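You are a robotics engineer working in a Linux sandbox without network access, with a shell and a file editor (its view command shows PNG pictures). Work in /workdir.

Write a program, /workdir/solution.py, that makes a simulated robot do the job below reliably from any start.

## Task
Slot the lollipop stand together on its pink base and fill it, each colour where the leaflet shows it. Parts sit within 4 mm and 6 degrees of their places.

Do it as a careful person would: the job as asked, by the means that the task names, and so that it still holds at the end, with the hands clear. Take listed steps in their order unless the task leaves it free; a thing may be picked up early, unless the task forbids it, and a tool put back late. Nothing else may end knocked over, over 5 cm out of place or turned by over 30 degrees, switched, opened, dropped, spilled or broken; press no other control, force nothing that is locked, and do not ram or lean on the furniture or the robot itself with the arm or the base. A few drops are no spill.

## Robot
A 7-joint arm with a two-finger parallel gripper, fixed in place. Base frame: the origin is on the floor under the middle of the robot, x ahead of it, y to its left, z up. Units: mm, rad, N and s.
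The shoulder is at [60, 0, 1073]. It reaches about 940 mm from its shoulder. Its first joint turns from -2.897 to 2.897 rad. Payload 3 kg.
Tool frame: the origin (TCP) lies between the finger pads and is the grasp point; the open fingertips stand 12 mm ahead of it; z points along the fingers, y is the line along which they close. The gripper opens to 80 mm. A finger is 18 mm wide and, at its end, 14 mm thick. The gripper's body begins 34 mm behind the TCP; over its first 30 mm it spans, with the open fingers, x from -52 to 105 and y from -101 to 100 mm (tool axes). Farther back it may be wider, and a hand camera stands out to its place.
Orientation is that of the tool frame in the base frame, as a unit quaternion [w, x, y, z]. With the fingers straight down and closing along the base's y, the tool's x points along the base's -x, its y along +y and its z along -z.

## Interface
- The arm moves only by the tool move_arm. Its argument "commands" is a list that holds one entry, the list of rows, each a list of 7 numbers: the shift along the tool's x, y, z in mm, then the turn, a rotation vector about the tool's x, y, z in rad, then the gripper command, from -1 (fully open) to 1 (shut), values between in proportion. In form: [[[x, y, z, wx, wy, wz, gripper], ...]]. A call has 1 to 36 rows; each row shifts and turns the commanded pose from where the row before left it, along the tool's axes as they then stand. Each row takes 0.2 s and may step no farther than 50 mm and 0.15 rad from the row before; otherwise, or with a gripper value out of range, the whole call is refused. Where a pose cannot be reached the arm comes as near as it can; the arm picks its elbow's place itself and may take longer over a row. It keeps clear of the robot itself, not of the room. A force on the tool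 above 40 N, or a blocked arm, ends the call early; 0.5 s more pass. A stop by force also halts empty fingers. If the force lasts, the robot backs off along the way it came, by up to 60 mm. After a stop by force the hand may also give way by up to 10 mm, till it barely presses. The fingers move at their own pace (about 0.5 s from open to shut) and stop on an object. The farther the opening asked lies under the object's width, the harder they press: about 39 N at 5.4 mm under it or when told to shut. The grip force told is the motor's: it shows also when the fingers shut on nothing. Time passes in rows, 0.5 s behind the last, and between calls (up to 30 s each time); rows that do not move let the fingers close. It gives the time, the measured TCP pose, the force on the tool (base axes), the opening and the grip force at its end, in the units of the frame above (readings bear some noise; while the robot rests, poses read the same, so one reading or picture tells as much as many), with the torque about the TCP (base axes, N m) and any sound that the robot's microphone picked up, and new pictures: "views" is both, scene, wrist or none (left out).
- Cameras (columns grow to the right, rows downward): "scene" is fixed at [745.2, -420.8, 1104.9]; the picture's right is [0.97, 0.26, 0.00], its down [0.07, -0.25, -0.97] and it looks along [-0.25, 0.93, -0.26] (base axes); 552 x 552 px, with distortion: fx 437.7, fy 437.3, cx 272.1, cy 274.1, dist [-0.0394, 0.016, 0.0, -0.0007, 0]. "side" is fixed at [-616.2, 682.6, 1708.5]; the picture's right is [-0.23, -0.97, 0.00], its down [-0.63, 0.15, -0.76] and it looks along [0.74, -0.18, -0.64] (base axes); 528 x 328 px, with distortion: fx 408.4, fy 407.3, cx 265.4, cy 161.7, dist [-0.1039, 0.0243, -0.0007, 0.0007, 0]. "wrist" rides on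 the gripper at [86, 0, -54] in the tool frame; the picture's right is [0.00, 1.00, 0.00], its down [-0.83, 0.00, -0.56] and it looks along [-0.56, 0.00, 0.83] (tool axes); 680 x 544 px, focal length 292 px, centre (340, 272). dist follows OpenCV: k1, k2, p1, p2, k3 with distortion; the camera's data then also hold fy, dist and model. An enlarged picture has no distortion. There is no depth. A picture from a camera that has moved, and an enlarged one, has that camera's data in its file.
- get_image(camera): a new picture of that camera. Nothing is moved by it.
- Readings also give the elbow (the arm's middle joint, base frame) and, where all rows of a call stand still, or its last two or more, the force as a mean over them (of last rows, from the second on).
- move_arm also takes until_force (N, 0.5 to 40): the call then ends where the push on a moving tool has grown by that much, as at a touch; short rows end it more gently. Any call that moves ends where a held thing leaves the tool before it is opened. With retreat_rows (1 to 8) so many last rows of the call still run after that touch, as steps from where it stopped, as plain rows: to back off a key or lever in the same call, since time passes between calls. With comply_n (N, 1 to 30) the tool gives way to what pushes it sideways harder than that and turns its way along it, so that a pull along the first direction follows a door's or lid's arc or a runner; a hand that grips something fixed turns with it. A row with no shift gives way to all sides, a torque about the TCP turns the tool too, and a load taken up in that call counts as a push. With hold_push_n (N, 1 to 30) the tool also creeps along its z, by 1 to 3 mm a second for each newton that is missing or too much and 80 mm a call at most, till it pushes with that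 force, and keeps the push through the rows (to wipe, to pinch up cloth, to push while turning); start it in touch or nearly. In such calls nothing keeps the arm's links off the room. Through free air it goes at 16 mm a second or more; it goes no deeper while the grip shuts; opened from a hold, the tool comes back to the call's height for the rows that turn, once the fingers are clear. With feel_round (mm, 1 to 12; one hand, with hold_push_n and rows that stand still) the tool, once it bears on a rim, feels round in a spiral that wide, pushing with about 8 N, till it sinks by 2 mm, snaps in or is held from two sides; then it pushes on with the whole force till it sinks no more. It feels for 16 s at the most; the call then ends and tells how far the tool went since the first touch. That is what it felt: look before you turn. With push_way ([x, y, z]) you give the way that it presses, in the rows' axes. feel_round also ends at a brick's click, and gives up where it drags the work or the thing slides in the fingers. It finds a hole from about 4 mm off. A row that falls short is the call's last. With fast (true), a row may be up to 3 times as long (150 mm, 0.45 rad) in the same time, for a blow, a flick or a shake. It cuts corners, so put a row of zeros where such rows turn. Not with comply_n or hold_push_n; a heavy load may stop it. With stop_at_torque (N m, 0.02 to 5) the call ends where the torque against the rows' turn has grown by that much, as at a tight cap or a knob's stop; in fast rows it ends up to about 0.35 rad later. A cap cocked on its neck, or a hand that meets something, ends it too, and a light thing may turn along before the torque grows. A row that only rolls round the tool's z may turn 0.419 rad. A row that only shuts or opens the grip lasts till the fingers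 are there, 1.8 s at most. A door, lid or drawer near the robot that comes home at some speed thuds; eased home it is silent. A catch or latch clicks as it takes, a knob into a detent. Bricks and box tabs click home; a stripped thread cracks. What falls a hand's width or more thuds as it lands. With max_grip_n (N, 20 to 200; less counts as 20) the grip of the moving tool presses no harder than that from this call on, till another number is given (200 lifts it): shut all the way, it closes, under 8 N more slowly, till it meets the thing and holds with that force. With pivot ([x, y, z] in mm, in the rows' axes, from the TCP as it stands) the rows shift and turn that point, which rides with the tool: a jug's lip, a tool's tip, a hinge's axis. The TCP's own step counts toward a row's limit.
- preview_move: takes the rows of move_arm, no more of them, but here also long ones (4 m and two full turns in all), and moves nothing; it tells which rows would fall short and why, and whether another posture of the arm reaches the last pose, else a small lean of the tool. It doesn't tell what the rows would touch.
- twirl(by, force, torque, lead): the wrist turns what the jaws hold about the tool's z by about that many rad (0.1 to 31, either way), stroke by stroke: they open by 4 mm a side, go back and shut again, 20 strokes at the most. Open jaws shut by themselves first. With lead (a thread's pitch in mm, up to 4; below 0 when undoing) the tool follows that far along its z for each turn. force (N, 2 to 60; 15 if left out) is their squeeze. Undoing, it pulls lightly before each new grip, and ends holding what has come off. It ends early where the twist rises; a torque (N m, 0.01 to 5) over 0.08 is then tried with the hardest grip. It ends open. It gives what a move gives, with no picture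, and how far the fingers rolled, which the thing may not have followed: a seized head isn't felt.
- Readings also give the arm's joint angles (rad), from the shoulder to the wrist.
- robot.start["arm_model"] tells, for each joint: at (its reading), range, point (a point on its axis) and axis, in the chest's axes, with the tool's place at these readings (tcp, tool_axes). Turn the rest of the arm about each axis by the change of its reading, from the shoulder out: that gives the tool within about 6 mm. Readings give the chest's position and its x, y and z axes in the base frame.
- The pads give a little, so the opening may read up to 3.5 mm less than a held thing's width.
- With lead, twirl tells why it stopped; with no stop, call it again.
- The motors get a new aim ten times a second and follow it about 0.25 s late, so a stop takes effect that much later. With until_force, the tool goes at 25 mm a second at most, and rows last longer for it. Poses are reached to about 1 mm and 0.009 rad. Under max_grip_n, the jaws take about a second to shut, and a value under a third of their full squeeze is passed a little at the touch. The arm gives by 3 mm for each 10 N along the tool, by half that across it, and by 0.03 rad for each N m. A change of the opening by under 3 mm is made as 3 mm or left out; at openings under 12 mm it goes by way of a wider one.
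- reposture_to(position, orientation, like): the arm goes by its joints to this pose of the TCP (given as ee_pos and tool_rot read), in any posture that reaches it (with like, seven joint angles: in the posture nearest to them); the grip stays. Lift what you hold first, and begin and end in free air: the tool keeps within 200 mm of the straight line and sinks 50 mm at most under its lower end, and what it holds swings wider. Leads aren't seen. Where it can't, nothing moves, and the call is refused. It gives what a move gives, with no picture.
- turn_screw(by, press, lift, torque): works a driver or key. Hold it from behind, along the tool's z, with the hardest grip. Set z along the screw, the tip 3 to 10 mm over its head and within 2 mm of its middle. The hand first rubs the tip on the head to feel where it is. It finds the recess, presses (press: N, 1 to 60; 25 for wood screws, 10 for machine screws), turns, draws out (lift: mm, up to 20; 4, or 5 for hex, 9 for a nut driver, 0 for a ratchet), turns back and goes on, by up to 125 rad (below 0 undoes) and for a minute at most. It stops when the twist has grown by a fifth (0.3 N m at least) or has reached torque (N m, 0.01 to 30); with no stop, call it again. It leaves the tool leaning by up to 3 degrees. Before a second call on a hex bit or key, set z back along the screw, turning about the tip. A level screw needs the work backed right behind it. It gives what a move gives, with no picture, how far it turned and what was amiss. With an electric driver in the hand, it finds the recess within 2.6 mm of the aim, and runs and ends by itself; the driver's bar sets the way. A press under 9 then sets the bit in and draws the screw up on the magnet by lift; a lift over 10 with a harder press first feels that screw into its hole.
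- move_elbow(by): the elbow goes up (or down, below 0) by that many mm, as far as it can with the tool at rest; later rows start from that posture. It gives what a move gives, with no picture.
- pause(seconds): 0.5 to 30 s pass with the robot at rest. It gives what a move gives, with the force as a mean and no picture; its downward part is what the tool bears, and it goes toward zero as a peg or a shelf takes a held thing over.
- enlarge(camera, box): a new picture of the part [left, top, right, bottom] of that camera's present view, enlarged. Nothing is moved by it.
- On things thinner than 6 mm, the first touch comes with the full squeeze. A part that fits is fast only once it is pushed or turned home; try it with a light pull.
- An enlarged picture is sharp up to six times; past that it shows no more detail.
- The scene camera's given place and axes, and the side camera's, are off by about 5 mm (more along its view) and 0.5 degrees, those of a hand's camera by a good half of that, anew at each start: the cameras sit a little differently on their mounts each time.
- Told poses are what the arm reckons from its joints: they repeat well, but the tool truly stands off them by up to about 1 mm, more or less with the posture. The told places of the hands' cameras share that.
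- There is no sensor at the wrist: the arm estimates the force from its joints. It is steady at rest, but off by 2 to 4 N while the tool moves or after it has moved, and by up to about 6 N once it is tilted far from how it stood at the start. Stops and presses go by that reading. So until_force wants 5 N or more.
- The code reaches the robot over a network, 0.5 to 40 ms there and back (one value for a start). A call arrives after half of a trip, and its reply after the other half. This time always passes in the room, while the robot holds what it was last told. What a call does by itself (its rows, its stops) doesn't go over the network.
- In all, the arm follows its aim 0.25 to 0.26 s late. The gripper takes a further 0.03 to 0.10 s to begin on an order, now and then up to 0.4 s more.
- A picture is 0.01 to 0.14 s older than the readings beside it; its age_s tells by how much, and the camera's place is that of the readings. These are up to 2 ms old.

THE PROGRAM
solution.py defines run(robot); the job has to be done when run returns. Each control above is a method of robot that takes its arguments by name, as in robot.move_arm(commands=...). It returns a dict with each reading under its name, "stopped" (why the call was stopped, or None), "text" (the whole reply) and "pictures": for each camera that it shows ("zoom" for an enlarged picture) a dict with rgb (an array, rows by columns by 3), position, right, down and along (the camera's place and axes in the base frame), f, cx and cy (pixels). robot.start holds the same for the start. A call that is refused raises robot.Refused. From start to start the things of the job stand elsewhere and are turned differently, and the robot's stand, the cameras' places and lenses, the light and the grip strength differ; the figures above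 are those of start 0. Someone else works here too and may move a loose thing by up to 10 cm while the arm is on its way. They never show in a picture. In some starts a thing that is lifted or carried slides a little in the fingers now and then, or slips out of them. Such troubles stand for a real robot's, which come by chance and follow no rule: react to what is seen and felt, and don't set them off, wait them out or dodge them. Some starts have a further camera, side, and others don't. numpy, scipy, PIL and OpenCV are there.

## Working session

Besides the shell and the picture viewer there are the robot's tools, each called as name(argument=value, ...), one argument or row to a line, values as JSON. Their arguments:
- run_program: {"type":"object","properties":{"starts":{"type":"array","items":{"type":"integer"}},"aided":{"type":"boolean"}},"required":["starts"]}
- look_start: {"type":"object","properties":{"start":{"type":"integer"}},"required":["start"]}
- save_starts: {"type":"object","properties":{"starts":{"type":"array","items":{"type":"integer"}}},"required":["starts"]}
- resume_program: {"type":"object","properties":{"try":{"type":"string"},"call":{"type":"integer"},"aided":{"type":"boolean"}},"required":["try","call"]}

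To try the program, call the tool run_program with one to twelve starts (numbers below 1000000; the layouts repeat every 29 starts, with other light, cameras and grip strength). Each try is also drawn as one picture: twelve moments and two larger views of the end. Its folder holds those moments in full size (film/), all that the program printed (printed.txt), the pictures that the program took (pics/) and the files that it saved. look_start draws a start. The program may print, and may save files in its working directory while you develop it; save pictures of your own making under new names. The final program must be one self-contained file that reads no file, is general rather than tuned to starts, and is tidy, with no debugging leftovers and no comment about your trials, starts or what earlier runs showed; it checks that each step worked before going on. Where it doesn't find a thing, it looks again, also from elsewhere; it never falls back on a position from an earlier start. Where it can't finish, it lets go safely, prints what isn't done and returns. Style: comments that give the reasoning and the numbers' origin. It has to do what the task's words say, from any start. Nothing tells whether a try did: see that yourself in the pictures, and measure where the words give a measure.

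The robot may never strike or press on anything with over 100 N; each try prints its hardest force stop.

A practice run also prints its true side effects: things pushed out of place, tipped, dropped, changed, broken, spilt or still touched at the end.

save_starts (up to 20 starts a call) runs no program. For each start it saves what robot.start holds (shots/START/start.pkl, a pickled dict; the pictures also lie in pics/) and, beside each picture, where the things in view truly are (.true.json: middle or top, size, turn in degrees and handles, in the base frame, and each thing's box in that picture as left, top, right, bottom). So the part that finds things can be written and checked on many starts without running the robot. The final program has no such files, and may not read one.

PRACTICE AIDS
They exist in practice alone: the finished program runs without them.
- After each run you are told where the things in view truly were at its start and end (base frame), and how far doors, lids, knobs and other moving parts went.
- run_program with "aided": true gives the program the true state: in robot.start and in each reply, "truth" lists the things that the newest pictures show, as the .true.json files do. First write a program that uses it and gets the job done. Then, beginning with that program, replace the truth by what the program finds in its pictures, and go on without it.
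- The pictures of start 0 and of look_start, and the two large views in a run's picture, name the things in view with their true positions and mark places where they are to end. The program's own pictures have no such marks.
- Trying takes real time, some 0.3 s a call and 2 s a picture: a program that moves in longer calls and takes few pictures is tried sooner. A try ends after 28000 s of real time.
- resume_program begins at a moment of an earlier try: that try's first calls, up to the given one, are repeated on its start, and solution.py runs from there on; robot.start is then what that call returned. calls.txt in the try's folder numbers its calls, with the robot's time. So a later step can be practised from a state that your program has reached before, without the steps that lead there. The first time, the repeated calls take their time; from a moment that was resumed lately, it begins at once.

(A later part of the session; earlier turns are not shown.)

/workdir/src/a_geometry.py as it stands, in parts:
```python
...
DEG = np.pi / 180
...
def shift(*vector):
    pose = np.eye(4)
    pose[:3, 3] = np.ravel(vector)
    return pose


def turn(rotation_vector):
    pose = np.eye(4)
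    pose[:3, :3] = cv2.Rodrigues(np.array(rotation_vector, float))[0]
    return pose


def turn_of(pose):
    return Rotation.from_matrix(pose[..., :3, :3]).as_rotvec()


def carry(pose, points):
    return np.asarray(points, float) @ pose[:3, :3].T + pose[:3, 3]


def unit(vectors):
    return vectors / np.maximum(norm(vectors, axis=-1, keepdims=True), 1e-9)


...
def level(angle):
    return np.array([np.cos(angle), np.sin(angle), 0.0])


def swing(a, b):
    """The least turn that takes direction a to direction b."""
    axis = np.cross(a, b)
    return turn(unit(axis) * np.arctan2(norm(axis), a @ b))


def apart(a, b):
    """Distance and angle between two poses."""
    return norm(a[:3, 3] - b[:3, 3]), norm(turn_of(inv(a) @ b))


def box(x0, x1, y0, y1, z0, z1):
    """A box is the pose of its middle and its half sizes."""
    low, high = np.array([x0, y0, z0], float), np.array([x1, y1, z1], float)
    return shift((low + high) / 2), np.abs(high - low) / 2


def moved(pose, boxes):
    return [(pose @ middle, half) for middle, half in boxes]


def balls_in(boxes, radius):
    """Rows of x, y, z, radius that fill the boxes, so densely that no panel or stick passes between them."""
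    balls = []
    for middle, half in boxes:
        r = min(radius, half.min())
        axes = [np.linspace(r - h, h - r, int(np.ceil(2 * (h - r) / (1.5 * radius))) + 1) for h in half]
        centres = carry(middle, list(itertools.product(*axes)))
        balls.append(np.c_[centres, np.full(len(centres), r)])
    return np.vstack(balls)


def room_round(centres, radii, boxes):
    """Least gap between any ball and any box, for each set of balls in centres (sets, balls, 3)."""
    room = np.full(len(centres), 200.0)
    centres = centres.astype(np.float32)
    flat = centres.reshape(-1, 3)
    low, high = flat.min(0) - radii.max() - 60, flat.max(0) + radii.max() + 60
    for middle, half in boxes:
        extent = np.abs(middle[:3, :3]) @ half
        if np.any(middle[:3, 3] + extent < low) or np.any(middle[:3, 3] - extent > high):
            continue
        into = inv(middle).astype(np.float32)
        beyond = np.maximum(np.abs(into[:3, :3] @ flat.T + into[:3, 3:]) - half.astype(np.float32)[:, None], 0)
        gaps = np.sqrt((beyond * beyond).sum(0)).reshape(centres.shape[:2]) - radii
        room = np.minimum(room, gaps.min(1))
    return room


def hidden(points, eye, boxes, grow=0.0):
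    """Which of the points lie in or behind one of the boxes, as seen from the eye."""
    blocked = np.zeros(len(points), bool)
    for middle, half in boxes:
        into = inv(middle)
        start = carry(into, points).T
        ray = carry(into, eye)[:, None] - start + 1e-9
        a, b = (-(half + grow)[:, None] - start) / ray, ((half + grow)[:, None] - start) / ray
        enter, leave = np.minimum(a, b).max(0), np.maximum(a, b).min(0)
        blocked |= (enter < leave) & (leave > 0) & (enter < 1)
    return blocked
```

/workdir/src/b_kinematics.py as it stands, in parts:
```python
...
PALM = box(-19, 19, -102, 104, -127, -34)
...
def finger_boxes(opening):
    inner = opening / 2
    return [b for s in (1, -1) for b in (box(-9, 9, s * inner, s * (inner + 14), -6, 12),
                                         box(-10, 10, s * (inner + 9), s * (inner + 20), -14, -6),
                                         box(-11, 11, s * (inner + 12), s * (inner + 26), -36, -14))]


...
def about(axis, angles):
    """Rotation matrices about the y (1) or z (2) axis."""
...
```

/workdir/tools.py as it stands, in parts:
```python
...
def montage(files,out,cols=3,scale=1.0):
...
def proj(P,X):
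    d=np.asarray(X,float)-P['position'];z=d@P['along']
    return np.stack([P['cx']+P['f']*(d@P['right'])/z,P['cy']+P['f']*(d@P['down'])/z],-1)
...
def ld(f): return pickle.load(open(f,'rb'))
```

run_program(
  starts=[4,6,7,11,12,18,23,24],
  aided=true,
)

```text
start 4: the program ran to its end; ended at 17 s after 14 calls; force stops 0; side effects: none; picture: runs/009_start4/film.png
truly, at the start (base frame, mm): stand base middle [399.0, 555.0, 752.0], turned -47.0 degrees; stepped side middle [171.0, 763.0, 833.0], turned -45.0 degrees; stepped side middle [259.0, 738.0, 833.0], turned 135.0 degrees; drilled rail middle [41.0, 733.0, 751.0], turned 145.0 degrees; drilled rail middle [193.0, 548.0, 751.0], turned 148.0 degrees; header card middle [169.0, 703.0, 792.0], turned -45.0 degrees; red lollipop middle [604.0, 455.0, 748.0], turned -160.0 degrees; yellow lollipop middle [612.0, 326.0, 793.0], turned -19.0 degrees; green lollipop middle [266.0, 405.0, 749.0], turned -38.0 degrees; green lollipop middle [615.0, 208.0, 748.0], turned 110.0 degrees; red lollipop middle [593.0, 204.0, 749.0], turned 34.0 degrees; yellow lollipop middle [335.0, 345.0, 748.0], turned -100.0 degrees; drilled block middle [544.0, 341.0, 754.0], turned -36.0 degrees
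truly, at the end (base frame, mm): stand base middle [399.0, 555.0, 752.0], turned -47.0 degrees; stepped side middle [171.0, 763.0, 833.0], turned -45.0 degrees; stepped side middle [259.0, 738.0, 833.0], turned 135.0 degrees; drilled rail middle [41.0, 733.0, 751.0], turned 145.0 degrees; drilled rail middle [193.0, 548.0, 751.0], turned 148.0 degrees; header card middle [169.0, 703.0, 792.0], turned -45.0 degrees; red lollipop middle [604.0, 455.0, 748.0], turned -160.0 degrees; yellow lollipop middle [612.0, 326.0, 793.0], turned -19.0 degrees; green lollipop middle [266.0, 405.0, 749.0], turned -38.0 degrees; green lollipop middle [615.0, 208.0, 748.0], turned 110.0 degrees; red lollipop middle [593.0, 204.0, 749.0], turned 34.0 degrees; yellow lollipop middle [335.0, 345.0, 748.0], turned -100.0 degrees; drilled block middle [544.0, 341.0, 754.0], turned -36.0 degrees; panel holder middle [200.0, 735.0, 753.0], turned -45.0 degrees

start 6: the program ran to its end; ended at 17 s after 14 calls; force stops 0; side effects: none; picture: runs/009_start6/film.png
truly, at the start (base frame, mm): stand base middle [524.0, 496.0, 752.0], turned -38.0 degrees; stepped side middle [297.0, 711.0, 833.0], turned -20.0 degrees; stepped side middle [387.0, 724.0, 833.0], turned 160.0 degrees; drilled rail middle [194.0, 584.0, 751.0], turned 143.0 degrees; drilled rail middle [396.0, 430.0, 751.0], turned -49.0 degrees; header card middle [319.0, 655.0, 792.0], turned -20.0 degrees; red lollipop middle [680.0, 360.0, 748.0], turned -162.0 degrees; yellow lollipop middle [419.0, 290.0, 748.0], turned -61.0 degrees; green lollipop middle [575.0, 152.0, 748.0], turned -144.0 degrees; green lollipop middle [692.0, 69.0, 748.0], turned 128.0 degrees; red lollipop middle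 [538.0, 261.0, 748.0], turned -77.0 degrees; yellow lollipop middle [762.0, 422.0, 748.0], turned -123.0 degrees; drilled block middle [679.0, 255.0, 754.0], turned -45.0 degrees
truly, at the end (base frame, mm): stand base middle [524.0, 496.0, 752.0], turned -38.0 degrees; stepped side middle [297.0, 711.0, 833.0], turned -20.0 degrees; stepped side middle [387.0, 724.0, 833.0], turned 160.0 degrees; drilled rail middle [194.0, 584.0, 751.0], turned 143.0 degrees; drilled rail middle [396.0, 430.0, 751.0], turned -49.0 degrees; header card middle [319.0, 655.0, 792.0], turned -20.0 degrees; red lollipop middle [680.0, 360.0, 748.0], turned -162.0 degrees; yellow lollipop middle [419.0, 290.0, 748.0], turned -61.0 degrees; green lollipop middle [575.0, 152.0, 748.0], turned -144.0 degrees; green lollipop middle [692.0, 69.0, 748.0], turned 128.0 degrees; red lollipop middle [538.0, 261.0, 748.0], turned -77.0 degrees; yellow lollipop middle [762.0, 422.0, 748.0], turned -123.0 degrees; drilled block middle [679.0, 255.0, 754.0], turned -45.0 degrees

start 7: the program ran to its end; ended at 18 s after 14 calls; force stops 0; side effects: none; picture: runs/009_start7/film.png
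truly, at the start (base frame, mm): stand base middle [558.0, 361.0, 752.0], turned -45.0 degrees; stepped side middle [377.0, 610.0, 833.0], turned -70.0 degrees; stepped side middle [446.0, 550.0, 833.0], turned 110.0 degrees; drilled rail middle [283.0, 435.0, 751.0], turned -54.0 degrees; drilled rail middle [441.0, 213.0, 751.0], turned 138.0 degrees; header card middle [350.0, 557.0, 792.0], turned -70.0 degrees; red lollipop middle [824.0, 206.0, 748.0], turned 140.0 degrees; yellow lollipop middle [668.0, 456.0, 748.0], turned -73.0 degrees; green lollipop middle [898.0, 138.0, 748.0], turned 100.0 degrees; green lollipop middle [450.0, 290.0, 748.0], turned -147.0 degrees; red lollipop middle [821.0, 21.0, 748.0], turned 124.0 degrees; yellow lollipop middle [560.0, 124.0, 748.0], turned 144.0 degrees; drilled block middle [714.0, 149.0, 754.0], turned -45.0 degrees; panel holder middle [391.0, 572.0, 753.0], turned -70.0 degrees
truly, at the end (base frame, mm): stand base middle [558.0, 361.0, 752.0], turned -45.0 degrees; stepped side middle [377.0, 610.0, 833.0], turned -70.0 degrees; stepped side middle [446.0, 550.0, 833.0], turned 110.0 degrees; drilled rail middle [283.0, 435.0, 751.0], turned -54.0 degrees; drilled rail middle [441.0, 213.0, 751.0], turned 138.0 degrees; header card middle [350.0, 557.0, 792.0], turned -70.0 degrees; red lollipop middle [824.0, 206.0, 748.0], turned 140.0 degrees; yellow lollipop middle [668.0, 456.0, 748.0], turned -73.0 degrees; green lollipop middle [898.0, 138.0, 748.0], turned 100.0 degrees; green lollipop middle [450.0, 290.0, 748.0], turned -147.0 degrees; red lollipop middle [821.0, 21.0, 748.0], turned 124.0 degrees; yellow lollipop middle [560.0, 124.0, 748.0], turned 144.0 degrees; drilled block middle [714.0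, 149.0, 754.0], turned -45.0 degrees; panel holder middle [391.0, 572.0, 753.0], turned -70.0 degrees

start 11: the program ran to its end; ended at 19 s after 14 calls; force stops 0; side effects: none; picture: runs/009_start11/film.png
truly, at the start (base frame, mm): stand base middle [452.0, 467.0, 752.0], turned -45.0 degrees; stepped side middle [210.0, 729.0, 833.0], turned -15.0 degrees; stepped side middle [298.0, 751.0, 833.0], turned 165.0 degrees; drilled rail middle [70.0, 654.0, 751.0], turned 147.0 degrees; drilled rail middle [304.0, 406.0, 751.0], turned -45.0 degrees; header card middle [237.0, 676.0, 792.0], turned -15.0 degrees; red lollipop middle [572.0, 110.0, 748.0], turned 150.0 degrees; yellow lollipop middle [397.0, 202.0, 745.0], turned 147.0 degrees; green lollipop middle [516.0, 611.0, 748.0], turned 152.0 degrees; green lollipop middle [756.0, 192.0, 748.0], turned 74.0 degrees; red lollipop middle [716.0, 326.0, 748.0], turned -136.0 degrees; yellow lollipop middle [638.0, 422.0, 748.0], turned 81.0 degrees; panel holder middle [248.0, 719.0, 753.0], turned -15.0 degrees
truly, at the end (base frame, mm): stand base middle [452.0, 467.0, 752.0], turned -45.0 degrees; stepped side middle [210.0, 729.0, 833.0], turned -15.0 degrees; stepped side middle [298.0, 751.0, 833.0], turned 165.0 degrees; drilled rail middle [70.0, 654.0, 751.0], turned 147.0 degrees; drilled rail middle [304.0, 406.0, 751.0], turned -45.0 degrees; header card middle [237.0, 676.0, 792.0], turned -15.0 degrees; red lollipop middle [572.0, 110.0, 748.0], turned 150.0 degrees; yellow lollipop middle [397.0, 202.0, 745.0], turned 147.0 degrees; green lollipop middle [516.0, 611.0, 748.0], turned 152.0 degrees; green lollipop middle [756.0, 192.0, 748.0], turned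 74.0 degrees; red lollipop middle [716.0, 326.0, 748.0], turned -136.0 degrees; yellow lollipop middle [638.0, 422.0, 748.0], turned 81.0 degrees; drilled block middle [608.0, 255.0, 754.0], turned -45.0 degrees

start 12: the program ran to its end; ended at 17 s after 14 calls; force stops 0; side effects: none; picture: runs/009_start12/film.png
truly, at the start (base frame, mm): stand base middle [561.0, 348.0, 752.0], turned -44.0 degrees; stepped side middle [345.0, 618.0, 833.0], turned -18.0 degrees; stepped side middle [435.0, 635.0, 833.0], turned 162.0 degrees; drilled rail middle [301.0, 446.0, 751.0], turned -64.0 degrees; drilled rail middle [593.0, 70.0, 751.0], turned 137.0 degrees; header card middle [370.0, 564.0, 792.0], turned -18.0 degrees; red lollipop middle [730.0, 229.0, 748.0], turned -152.0 degrees; yellow lollipop middle [850.0, -5.0, 748.0], turned -69.0 degrees; green lollipop middle [612.0, 150.0, 748.0], turned 12.0 degrees; green lollipop middle [807.0, 240.0, 748.0], turned 40.0 degrees; red lollipop middle [517.0, 194.0, 748.0], turned 64.0 degrees; yellow lollipop middle [900.0, 135.0, 748.0], turned -64.0 degrees; drilled block middle [714.0, 149.0, 754.0], turned -45.0 degrees
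truly, at the end (base frame, mm): stand base middle [561.0, 348.0, 752.0], turned -44.0 degrees; stepped side middle [345.0, 618.0, 833.0], turned -18.0 degrees; stepped side middle [435.0, 635.0, 833.0], turned 162.0 degrees; drilled rail middle [301.0, 446.0, 751.0], turned -64.0 degrees; drilled rail middle [593.0, 70.0, 751.0], turned 137.0 degrees; header card middle [370.0, 564.0, 792.0], turned -18.0 degrees; red lollipop middle [730.0, 229.0, 748.0], turned -152.0 degrees; yellow lollipop middle [850.0, -5.0, 748.0], turned -69.0 degrees; green lollipop middle [612.0, 150.0, 748.0], turned 12.0 degrees; green lollipop middle [807.0, 240.0, 748.0], turned 40.0 degrees; red lollipop middle [517.0, 194.0, 748.0], turned 64.0 degrees; yellow lollipop middle [900.0, 135.0, 748.0], turned -64.0 degrees; drilled block middle [714.0, 149.0, 754.0], turned -45.0 degrees

start 18: the program ran to its end; ended at 18 s after 14 calls; force stops 0; side effects: none; picture: runs/009_start18/film.png
truly, at the start (base frame, mm): stand base middle [561.0, 358.0, 752.0], turned 90.0 degrees; stepped side middle [579.0, 665.0, 833.0], turned -89.0 degrees; stepped side middle [625.0, 586.0, 833.0], turned 91.0 degrees; drilled rail middle [424.0, 629.0, 751.0], turned 86.0 degrees; drilled rail middle [423.0, 389.0, 751.0], turned -87.0 degrees; header card middle [536.0, 623.0, 792.0], turned -89.0 degrees; red lollipop middle [724.0, -67.0, 748.0], turned 140.0 degrees; yellow lollipop middle [748.0, 201.0, 748.0], turned 30.0 degrees; green lollipop middle [430.0, 2.0, 748.0], turned 5.0 degrees; green lollipop middle [396.0, 224.0, 748.0], turned -33.0 degrees; red lollipop middle [468.0, 97.0, 748.0], turned -177.0 degrees; yellow lollipop middle [491.0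, 209.0, 748.0], turned -64.0 degrees; drilled block middle [560.0, 100.0, 754.0], turned -90.0 degrees; panel holder middle [580.0, 625.0, 753.0], turned -89.0 degrees
truly, at the end (base frame, mm): stand base middle [561.0, 358.0, 752.0], turned 90.0 degrees; stepped side middle [579.0, 665.0, 833.0], turned -89.0 degrees; stepped side middle [625.0, 586.0, 833.0], turned 91.0 degrees; drilled rail middle [424.0, 629.0, 751.0], turned 86.0 degrees; drilled rail middle [423.0, 389.0, 751.0], turned -87.0 degrees; header card middle [536.0, 623.0, 792.0], turned -89.0 degrees; red lollipop middle [724.0, -67.0, 748.0], turned 140.0 degrees; yellow lollipop middle [748.0, 201.0, 748.0], turned 30.0 degrees; green lollipop middle [430.0, 2.0, 748.0], turned 5.0 degrees; green lollipop middle [396.0, 224.0, 748.0], turned -33.0 degrees; red lollipop middle [468.0, 97.0, 748.0], turned -177.0 degrees; yellow lollipop middle [491.0, 209.0, 748.0], turned -64.0 degrees; drilled block middle [560.0, 100.0, 754.0], turned -90.0 degrees; panel holder middle [580.0, 625.0, 753.0], turned -89.0 degrees

start 23: the program ran to its end; ended at 18 s after 14 calls; force stops 0; side effects: none; picture: runs/009_start23/film.png
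truly, at the start (base frame, mm): stand base middle [466.0, 508.0, 752.0], turned 135.0 degrees; stepped side middle [245.0, 720.0, 833.0], turned -72.0 degrees; stepped side middle [311.0, 657.0, 833.0], turned 108.0 degrees; drilled rail middle [152.0, 557.0, 751.0], turned -37.0 degrees; drilled rail middle [408.0, 265.0, 751.0], turned 133.0 degrees; header card middle [215.0, 668.0, 792.0], turned -72.0 degrees; red lollipop middle [701.0, 330.0, 748.0], turned -92.0 degrees; yellow lollipop middle [679.0, 156.0, 748.0], turned 118.0 degrees; green lollipop middle [740.0, 292.0, 748.0], turned -98.0 degrees; green lollipop middle [790.0, 187.0, 748.0], turned 176.0 degrees; red lollipop middle [661.0, 88.0, 748.0], turned -73.0 degrees; yellow lollipop middle [667.0, 244.0, 793.0], turned -45.0 degrees; panel holder middle [257.0, 682.0, 753.0], turned -72.0 degrees
truly, at the end (base frame, mm): stand base middle [466.0, 508.0, 752.0], turned 135.0 degrees; stepped side middle [245.0, 720.0, 833.0], turned -72.0 degrees; stepped side middle [311.0, 657.0, 833.0], turned 108.0 degrees; drilled rail middle [152.0, 557.0, 751.0], turned -37.0 degrees; drilled rail middle [408.0, 265.0, 751.0], turned 133.0 degrees; header card middle [215.0, 668.0, 792.0], turned -72.0 degrees; red lollipop middle [701.0, 330.0, 748.0], turned -92.0 degrees; yellow lollipop middle [679.0, 156.0, 748.0], turned 118.0 degrees; green lollipop middle [740.0, 292.0, 748.0], turned -98.0 degrees; green lollipop middle [790.0, 187.0, 748.0], turned 176.0 degrees; red lollipop middle [661.0, 88.0, 748.0], turned -73.0 degrees; yellow lollipop middle [667.0, 244.0, 793.0], turned -45.0 degrees; drilled block middle [601.0, 268.0, 754.0], turned -45.0 degrees; panel holder middle [257.0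, 682.0, 753.0], turned -72.0 degrees

start 24: the program ran to its end; ended at 17 s after 14 calls; force stops 0; side effects: none; picture: runs/009_start24/film.png
truly, at the start (base frame, mm): stand base middle [485.0, 342.0, 752.0], turned -47.0 degrees; stepped side middle [235.0, 619.0, 833.0], turned -47.0 degrees; stepped side middle [322.0, 591.0, 833.0], turned 133.0 degrees; drilled rail middle [159.0, 472.0, 751.0], turned -79.0 degrees; drilled rail middle [393.0, 254.0, 751.0], turned -51.0 degrees; header card middle [231.0, 560.0, 792.0], turned -47.0 degrees; red lollipop middle [505.0, 85.0, 748.0], turned -67.0 degrees; yellow lollipop middle [518.0, 121.0, 748.0], turned 125.0 degrees; green lollipop middle [726.0, 1.0, 748.0], turned -168.0 degrees; green lollipop middle [690.0, 310.0, 748.0], turned 58.0 degrees; red lollipop middle [570.0, 56.0, 748.0], turned 75.0 degrees; yellow lollipop middle [401.0, 121.0, 745.0], turned 92.0 degrees; drilled block middle [643.0, 148.0, 754.0], turned -45.0 degrees
truly, at the end (base frame, mm): stand base middle [485.0, 342.0, 752.0], turned -47.0 degrees; stepped side middle [235.0, 619.0, 833.0], turned -47.0 degrees; stepped side middle [322.0, 591.0, 833.0], turned 133.0 degrees; drilled rail middle [159.0, 472.0, 751.0], turned -79.0 degrees; drilled rail middle [393.0, 254.0, 751.0], turned -51.0 degrees; header card middle [231.0, 560.0, 792.0], turned -47.0 degrees; red lollipop middle [505.0, 85.0, 748.0], turned -67.0 degrees; yellow lollipop middle [518.0, 121.0, 748.0], turned 125.0 degrees; green lollipop middle [726.0, 1.0, 748.0], turned -168.0 degrees; green lollipop middle [690.0, 310.0, 748.0], turned 58.0 degrees; red lollipop middle [570.0, 56.0, 748.0], turned 75.0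 degrees; yellow lollipop middle [401.0, 121.0, 745.0], turned 92.0 degrees; drilled block middle [643.0, 148.0, 754.0], turned -45.0 degrees; leaflet middle [824.0, 449.0, 873.0], turned -32.0 degrees
```

```bash
cd /workdir && rm v/m.png && python3 - <<'EOF'
from tools import *
fs=sorted(glob.glob('runs/*/survey.pkl'))
montage([ld(f)['views'][k]['pictures']['wrist']['rgb'][...,::-1] for f,k in zip(fs,(2,1,3,1,1,1,2,1,4))],'v/m.png',3,.75)
EOF
```

```text
(no output)
```

View /workdir/v/m.png

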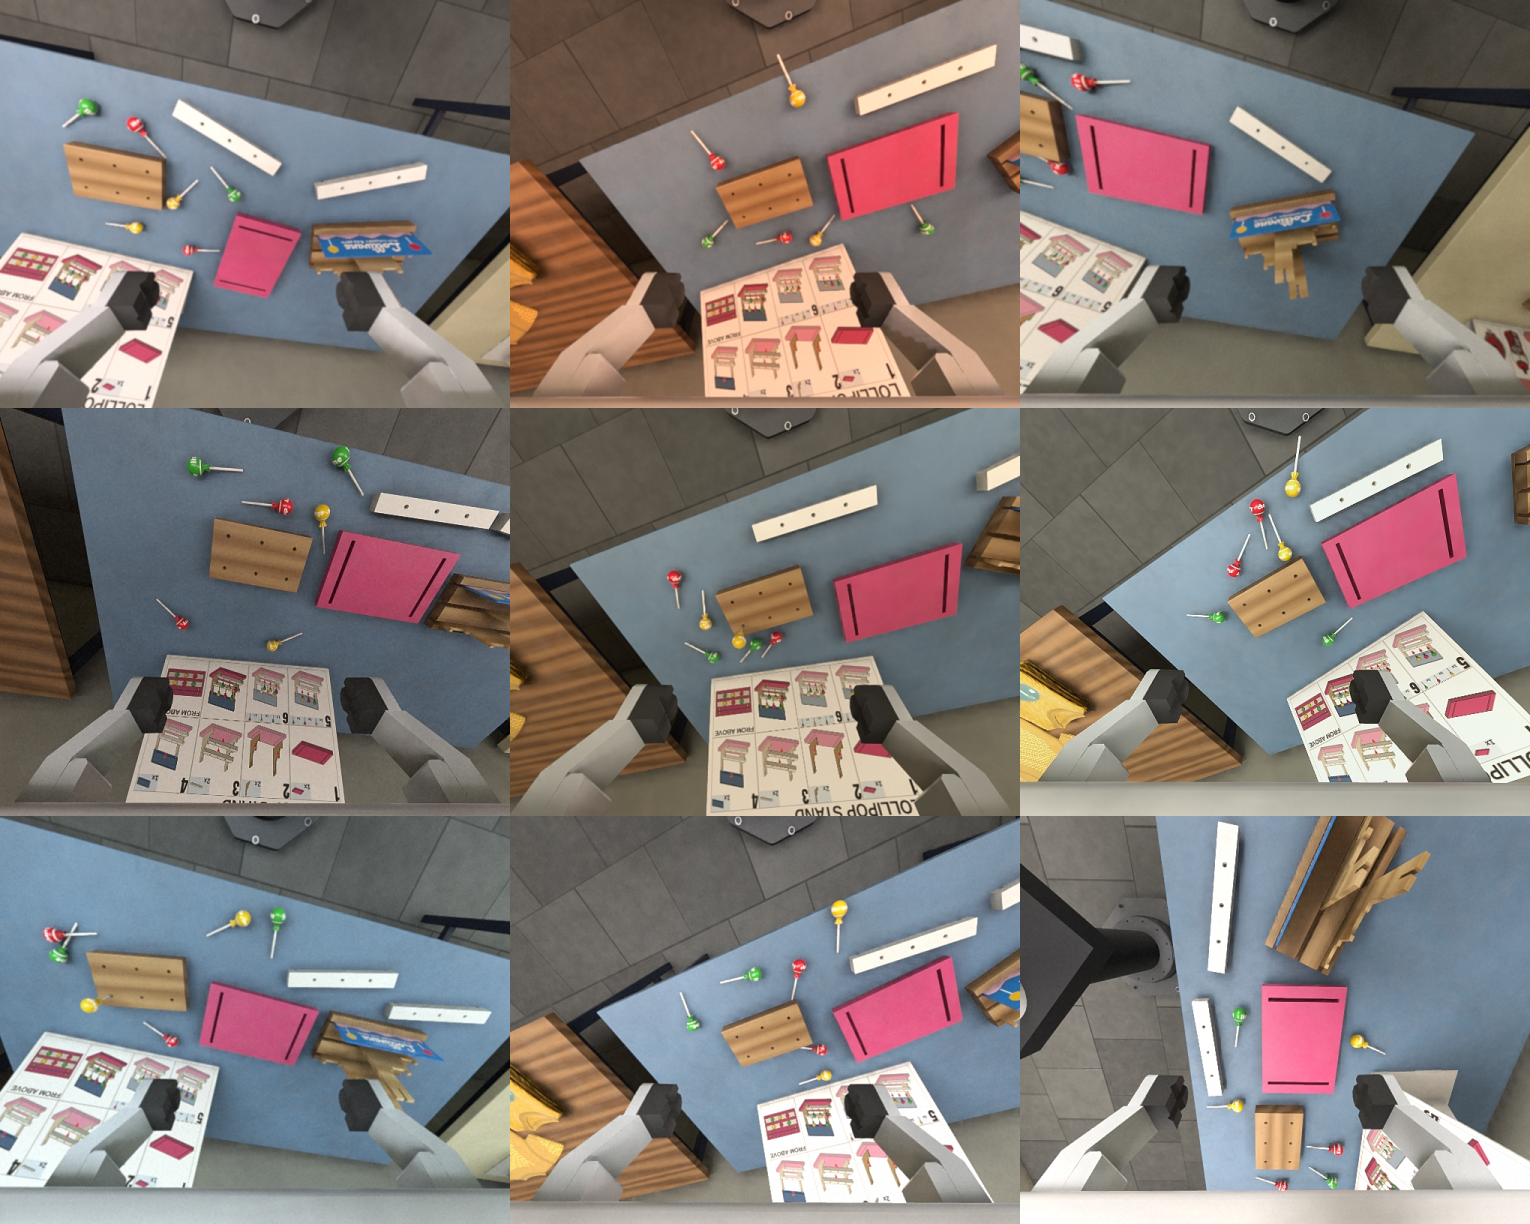

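```bash
cd /workdir && python3 - <<'EOF'
from tools import *
import cv2
np.set_printoptions(precision=2,suppress=True,linewidth=200)
def hsv(c):
    h=cv2.cvtColor(np.float32(c)[None,None],cv2.COLOR_RGB2HSV)[0,0];return f'{h[0]:3.0f}/{h[1]:.2f}/{h[2]:.2f}'
for f in sorted(glob.glob('runs/*/survey.pkl')):
    S=ld(f);acc={}
    for v in S['views']:
        P=v['pictures']['wrist'];im=P['rgb']
        acc.setdefault('finger',[]).append(np.median(np.vstack([im[430:450,105:135].reshape(-1,3),im[430:450,545:575].reshape(-1,3)]),0))
        for t in S['truth']:
            a=np.radians(t['yaw']);u=np.array([np.cos(a),np.sin(a),0]);w=np.array([-u[1],u[0],0]);c=np.array(t['centre']);n=t['name']
            if 'lolli' in n:
                if t['tilt']<70: continue
                X=[(n[:3],c-31*w+[0,0,6])]
            elif 'card' in n: X=[('card',c+u*66+[0,0,30])]
            elif 'side' in n: X=[('side',c+u*57+[0,0,70])]
            elif 'base' in n: X=[('base',c+[0,0,12]),('table',c+w*110-[0,0,12]),('table',c-w*110-[0,0,12])]
            elif 'rail' in n or 'block' in n: X=[(n[8:],c+u*25+[0,0,12])]
            else: continue
            for k,x in X:
                i,j=proj(P,x).astype(int)
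                if 8<i<672 and 8<j<355: acc.setdefault(k,[]).append(np.median(im[j-2:j+3,i-2:i+3].reshape(-1,3),0))
    m={k:np.median(v,0) for k,v in acc.items()};W=m['rail']
    print(f[5:16],'rail',W,'range',np.min(acc['rail'],0)[1],np.max(acc['rail'],0)[1],'fing/rail',m['finger']/W/(m['finger']/W)[1])
    print('    ',' '.join(k+' '+hsv(m[k]/W) for k in 'table base block side card red yel gre'.split() if k in m))
EOF
```

```text
008_start0/ rail [255. 248. 237.] range 226.0 255.0 fing/rail [1.01 1.   1.02]
     table 214/0.27/0.58 base 341/0.60/0.85 block  30/0.43/0.85 side  34/0.42/0.72 card 209/0.77/0.68 red 358/0.44/0.87 yel  44/0.57/0.97 gre 115/0.44/0.80
009_start11 rail [255. 229. 193.] range 221.0 255.0 fing/rail [1.13 1.   0.99]
     table 230/0.18/0.58 base 344/0.63/0.98 block  25/0.49/0.87 side  26/0.44/0.75 card 210/0.71/0.56 red 355/0.53/0.98 yel  43/0.47/0.99 gre  99/0.38/0.72
009_start12 rail [247.5 234.5 212. ] range 210.0 255.0 fing/rail [0.98 1.   1.02]
     table 212/0.31/0.66 base 337/0.57/0.88 block  32/0.38/0.84 side  37/0.39/0.66 card 208/0.79/0.72 red 355/0.49/0.94 yel  48/0.41/0.97 gre 115/0.53/0.77
009_start18 rail [218. 207. 193.] range 168.0 218.0 fing/rail [0.99 1.   1.02]
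     table 214/0.29/0.51 base 338/0.58/0.80 block  33/0.44/0.72 side  37/0.39/0.70 card 210/0.76/0.64 red 356/0.56/0.85 yel  45/0.59/0.92 gre 116/0.56/0.70
009_start23 rail [247. 229. 202.] range 214.0 249.0 fing/rail [0.96 1.   1.02]
     table 212/0.30/0.63 base 340/0.58/0.80 block  34/0.40/0.74 side  39/0.40/0.72 card 210/0.56/0.70 red 354/0.65/0.79 yel  46/0.50/0.81 gre  98/0.43/0.64
009_start24 rail [232. 236. 226.] range 221.0 255.0 fing/rail [1.01 1.   0.99]
     table 210/0.25/0.60 base 342/0.57/0.92 block  32/0.45/0.88 side  35/0.43/0.73 card 207/0.57/0.55 red 357/0.63/0.95 yel  56/0.33/1.00 gre 114/0.51/0.85
009_start4/ rail [237.  247.  244.5] range 228.0 255.0 fing/rail [0.97 1.   1.02]
     table 212/0.31/0.64 base 339/0.57/0.85 block  33/0.39/0.71 side  38/0.40/0.75 card 209/0.74/0.69 red 357/0.44/0.87 yel  51/0.63/1.00 gre 121/0.38/0.86
009_start6/ rail [254.5 252.  240.5] range 234.0 255.0 fing/rail [1.   1.   1.03]
     table 213/0.28/0.62 base 339/0.59/0.90 block  31/0.42/0.81 side  34/0.41/0.67 card 210/0.78/0.71 red 354/0.44/0.95 yel  51/0.30/1.00 gre 118/0.40/0.90
009_start7/ rail [248.  241.  234.5] range 233.0 255.0 fing/rail [0.98 1.   1.  ]
     table 202/0.16/0.64 base 340/0.57/0.93 block  33/0.44/0.83 side  34/0.40/0.68 card 218/0.35/0.48 red 356/0.49/0.98 yel  50/0.59/1.01 gre 117/0.44/0.82
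```

```bash
cd /workdir && python3 - <<'EOF'
s=open('src/a_geometry.py').read()
s=s.replace('''def box(x0, x1, y0, y1, z0, z1):
    """A box is the pose of its middle and its half sizes."""''','''def box(x0, x1, y0, y1, z0, z1, coat=0.0):
    """A box is the pose of its middle, its half sizes and the thickness of a rounded coat all about it."""''')
s=s.replace("np.abs(high - low) / 2\n","np.abs(high - low) / 2, coat\n")
s=s.replace("[(pose @ middle, half) for middle, half in boxes]","[(pose @ middle, half, coat) for middle, half, coat in boxes]")
s=s.replace("for middle, half in boxes:","for middle, half, coat in boxes:")
s=s.replace("np.full(len(centres), r)","np.full(len(centres), r + coat)")
s=s.replace("centres.shape[:2]) - radii","centres.shape[:2]) - radii - coat")
s=s.replace('''        a, b = (-(half + grow)[:, None] - start) / ray, ((half + grow)[:, None] - start) / ray
''','''        size = (half + 0.9 * coat + grow)[:, None]
        a, b = (-size - start) / ray, (size - start) / ray
''')
open('src/a_geometry.py','w').write(s)
EOF
cat > src/c_shapes.py <<'EOF'
# ---------------------------------------------------------------------------------------------------------------------
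# The kit. Sizes are measured in enlarged pictures of the parts. Each part's origin is the middle of its underside, with
# x along its length; a lollipop's is the middle of its ball, with the stick pointing down.
# ---------------------------------------------------------------------------------------------------------------------

BASE_HEIGHT, SLOT_X, SLOT_DEPTH = 24.0, 92.0, 14.0
SIDE_HEIGHT, POST_X, POST_WIDTH, FORK_X, FORK_FLOOR = 175.0, 48.5, 33.0, 48.0, 150.0
SEATS = ((6.0, 85.0), (-42.0, 40.0))  # middle and height of a side's back and front seat for a rail
LIP_HEIGHT = 10.0
RAIL_WIDTH, RAIL_HEIGHT, RAIL_NOTCH, HOLE_XS, HOLE_DEPTH = 30.0, 22.0, 5.0, (-56.0, 0.0, 56.0), 18.0
CARD_HEIGHT, CARD_THICKNESS, CARD_NOTCH = 92.0, 3.0, 12.0
BALL_RADIUS, STICK_RADIUS, STICK_START, STICK_END = 13.9, 2.05, 23.0, 77.5
GROOVE_YS, GROOVE_FLOOR, HOLDER_HEIGHT = (-44.0, 0.0, 44.0), 6.0, 26.0
SHEET_LEAN = np.arccos(265 / 297)  # an A3 sheet whose top stands 265 mm high
SHEET = turn(-SHEET_LEAN * X)  # the sheet in the leaflet's frame: x to the reader's right, z up the page
FLAVOURS = ("red", "yellow", "green")


def edge(start, end, normal_a, normal_b):
    """Samples of a convex edge: rows of place, direction and the normals of the two faces that meet in it."""
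    start, end = np.array(start, float), np.array(end, float)
    count = int(max(2, 2.5 * np.sqrt(norm(end - start))))  # short edges get more than their share: they fix the ends
    places = start + np.outer((np.arange(count) + 1) / (count + 1), end - start)
    return np.hstack([places, np.tile(np.r_[unit(end - start), normal_a, normal_b], (count, 1))])


def prism(outline, thickness):
    """Edges of a panel in the xz plane, from its outline taken anticlockwise."""
    corners = np.insert(np.array(outline, float), 1, 0, axis=1)
    half, edges = thickness / 2 * Y, []
    for before, here, after in zip(np.roll(corners, 1, 0), corners, np.roll(corners, -1, 0)):
        behind, ahead = np.cross(Y, unit(here - before)), np.cross(Y, unit(after - here))
        edges += [edge(here + s * half, after + s * half, ahead, s * Y) for s in (1, -1)]
        if behind @ (after - here) < 0:
            edges.append(edge(here - half, here + half, behind, ahead))
    return np.vstack(edges)


def slab(length, width, height):
    return prism([(-length / 2, 0), (length / 2, 0), (length / 2, height), (-length / 2, height)], width)


def notched(height, half_notch, depth):
    """Outline of a part, 216 mm long, whose two notches go over the sides."""
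    notch = [(-half_notch, 0), (-half_notch, depth), (half_notch, depth), (half_notch, 0)]
    return [(-108, 0), *[(at + x, z) for at in (-SLOT_X, SLOT_X) for x, z in notch],
            (108, 0), (108, height), (-108, height)]


def rim(corners, lean):
    """Edges round an opening, taken anticlockwise from above, whose wall leans out by that much from upright."""
    return np.vstack([edge(a, b, Z, np.cos(lean) * np.cross(Z, unit(b - a)) + np.sin(lean) * Z)
                      for a, b in zip(corners, np.roll(corners, -1, 0))])


class Shape:
    """What a kind of thing looks like (colour, edges) and what room it takes (boxes, balls)."""

    def __init__(self, name, colour, boxes, edges=None):
        self.name, self.colour, self.boxes, self.edges = name, colour, boxes, edges
        self.balls = balls_in(boxes, 8)

    def outline(self, eye):
        """Places, directions and outward normals of the edges that face the eye; creases have no outward normal."""
        places, directions, a, b = np.split(self.edges, 4, axis=1)
        sees_a, sees_b = (((eye - places) * normal).sum(1) > 0 for normal in (a, b))
        shown = (sees_a | sees_b) & ~hidden(places, eye, self.boxes, grow=-1.3)
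        return places[shown], directions[shown], ((a + b) * (sees_a ^ sees_b)[:, None])[shown]


class Lollipop(Shape):
    def __init__(self, colour):
        super().__init__(colour + " lollipop", colour, [
            box(0, 0, 0, 0, 0, 0, BALL_RADIUS), box(0, 0, 0, 0, -18, -18, 7),
            box(0, 0, 0, 0, STICK_RADIUS - STICK_END, -STICK_START, STICK_RADIUS)])
        self.balls = balls_in(self.boxes, 3)

    def outline(self, eye):
        """The limbs of the ball (short of the wrapper's neck) and of the stick, and the stick's rounded end."""
        across = unit(np.cross(Z, eye))
        around = np.arange(0, 360, 9)[:, None] * DEG
        lean = BALL_RADIUS / norm(eye)
        ring = np.cos(around) * across + np.sin(around) * np.cross(unit(eye), across)
        normals = np.sqrt(max(0, 1 - lean ** 2)) * ring + lean * unit(eye)
        rows = [np.r_[BALL_RADIUS * n, unit(np.cross(n, eye)), n] for n in normals if n[2] > -0.35]
        rows += [np.r_[s * STICK_RADIUS * across - down * Z, Z, s * across]
                 for s in (1, -1) for down in np.linspace(STICK_START + 4, STICK_END - 4, 16)]
        end = (STICK_RADIUS - STICK_END) * Z
        beyond = -unit(np.cross(eye - end, across))
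        for angle in np.linspace(-0.6, 0.6, 7):
            n = np.cos(angle) * beyond + np.sin(angle) * across
            rows.append(np.r_[end + STICK_RADIUS * n, unit(np.cross(n, eye - end)), n])
        places, directions, normals = np.split(np.array(rows), 3, axis=1)
        rays = unit(eye - places)
        behind_ball = (norm(np.cross(places, rays), axis=1) < BALL_RADIUS + 1) & ((places * rays).sum(1) < -5)
        return places[~behind_ball], directions[~behind_ball], normals[~behind_ball]


BASE = Shape("base", "pink", [box(-118, 118, -78, 78, 0, BASE_HEIGHT)], np.vstack(
    [slab(236, 156, BASE_HEIGHT)]
    + [rim(np.array([[3.4, -65.5, 0], [3.4, 65.5, 0], [-3.4, 65.5, 0], [-3.4, -65.5, 0]]) + [x, 0, BASE_HEIGHT - 0.8], 0)
       for x in (-SLOT_X, SLOT_X)]))  # the dark of a slot begins below its chamfer
SIDE = Shape("side", "wood", [
    box(-65, 65, -3, 3, 0, 40), box(-65, -57.5, -3, 3, 30, 50), box(-26.5, -10, -3, 3, 30, 50),
    box(-18, 65, -3, 3, 30, 85), box(-18, -9.5, -3, 3, 75, 95), box(21.5, 40, -3, 3, 75, 95),
    box(32, 65, -3, 3, 75, 150), box(32, 46, -3, 3, 140, 175), box(50, 65, -3, 3, 140, 175)], prism([
        (-65, 0), (65, 0), (65, 175), (51.7, 175), (50, 172), (50, 150), (46, 150), (46, 172), (44.3, 175), (32, 175),
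        (32, 95), (23, 95), (21.5, 92.5), (21.5, 85), (-9.5, 85), (-9.5, 92.5), (-11, 95), (-18, 95), (-18, 50),
        (-25, 50), (-26.5, 47.5), (-26.5, 40), (-57.5, 40), (-57.5, 47.5), (-59, 50), (-65, 50)], 6))
RAIL = Shape("rail", "white", [box(-108, 108, -15, 15, 0, RAIL_HEIGHT)], np.vstack(
    [prism(notched(RAIL_HEIGHT, 3.5, RAIL_NOTCH), RAIL_WIDTH)]
    + [rim(np.array([3.9 * level(a) + [x, 0, RAIL_HEIGHT] for a in np.arange(0, 360, 30) * DEG]), 45 * DEG)
       for x in HOLE_XS]))
CARD = Shape("card", "blue", [box(-108, 108, -1.5, 1.5, 0, CARD_HEIGHT)],
             prism(notched(CARD_HEIGHT, 3.7, CARD_NOTCH), CARD_THICKNESS))
HOLDER = Shape("panel holder", "wood", [box(-115, 115, -62, 62, 0, HOLDER_HEIGHT)], slab(230, 124, HOLDER_HEIGHT))
BLOCK = Shape("drilled block", "wood", [box(-90, 90, -55, 55, 0, 28)], slab(180, 110, 28))
LEAFLET = Shape("leaflet", "white", moved(SHEET, [box(-210, 210, 0, 4, 0, 297)]),
                (slab(420, 1, 297).reshape(-1, 3) @ SHEET[:3, :3].T).reshape(-1, 12))
LOLLIPOPS = {colour: Lollipop(colour) for colour in FLAVOURS}


class Thing:
    """One thing on the table, in the hand or in the stand."""

    def __init__(self, shape, pose):
        self.shape, self.pose = shape, pose

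    @property
    def boxes(self):
        return moved(self.pose, self.shape.boxes)

    @property
    def middle(self):
        return carry(self.pose, self.shape.balls[:, :3].mean(0))


def boxes_of(things, but=()):
    return [b for thing in things if thing not in but for b in thing.boxes]


EOF
cat > src/d_vision.py <<'EOF'
# ---------------------------------------------------------------------------------------------------------------------
# Pictures, and fitting shapes to them
# ---------------------------------------------------------------------------------------------------------------------

# Middle and half width of the hue (degrees), least and greatest saturation and least brightness, under white light.
COLOURS = {"pink": (338, 12, 0.40, 1.1, 0.10), "red": (359, 11, 0.50, 1.1, 0.10), "yellow": (53, 12, 0.52, 1.1, 0.15),
           "green": (120, 35, 0.33, 1.1, 0.06), "wood": (31, 14, 0.27, 0.80, 0.10), "blue": (207, 16, 0.55, 1.1, 0.10),
           "table": (210, 25, 0.13, 0.50, 0.10), "white": (0, 200, -0.1, 0.17, 0.50)}


def ramp(value, width):
    return np.clip(0.5 + value / width, 0, 1)


def likeness(rgb, colour):
    """How well each pixel fits a colour's name, from 0 to 1."""
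    hue, saturation, value = cv2.split(cv2.cvtColor(rgb, cv2.COLOR_RGB2HSV))
    middle, half, least, most, dimmest = COLOURS[colour]
    return (ramp(half - np.abs((hue - middle + 180) % 360 - 180), 6) * ramp(saturation - least, 0.08)
            * ramp(most - saturation, 0.08) * ramp(value - dimmest, 0.5 * dimmest))


class Camera:
    """What has to be learnt of a camera at each start: its colour cast, and how it sits off its told place."""

    def __init__(self):
        self.gains, self.offset = np.ones(3, np.float32), np.eye(4)


class View:
    """A picture without distortion, with the boxes (hand, held part) that stood before the camera."""

    def __init__(self, picture, camera, screens=()):
        self.camera, self.screens, self.raw = camera, list(screens), picture["rgb"]
        self.told = shift(picture["position"])
        self.told[:3, :3] = Rotation.from_matrix(np.c_[picture["right"], picture["down"], picture["along"]]).as_matrix()
        self.focal = picture["f"]
        self.centre = np.array([picture["cx"], picture["cy"]]) - 0.5  # from the picture's corner to array indices
        self.rgb = cv2.GaussianBlur(self.raw * (camera.gains / np.float32(255)), (0, 0), 0.7)

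    @property
    def pose(self):
        return self.told @ self.camera.offset

    def pixels_of(self, ahead):
        """Pixels of points that are given in the camera's frame."""
        return self.centre + self.focal * ahead[..., :2] / np.maximum(ahead[..., 2:], 1e-3)

    def project(self, points):
        return self.pixels_of(carry(inv(self.pose), points))

    def at_height(self, pixel, height):
        ray = self.pose[:3, :3] @ np.r_[(pixel - self.centre) / self.focal, 1]
        return self.pose[:3, 3] + np.multiply.outer((height - self.pose[2, 3]) / min(ray[2], -1e-3), ray)

    def shows(self, points, screens=()):
        pixels = self.project(points)
        shown = np.all((pixels > 3) & (pixels < np.array(self.rgb.shape[1::-1]) - 4), axis=-1)
        shown[shown] = ~hidden(points[shown], self.pose[:3, 3], self.screens, grow=1.5)
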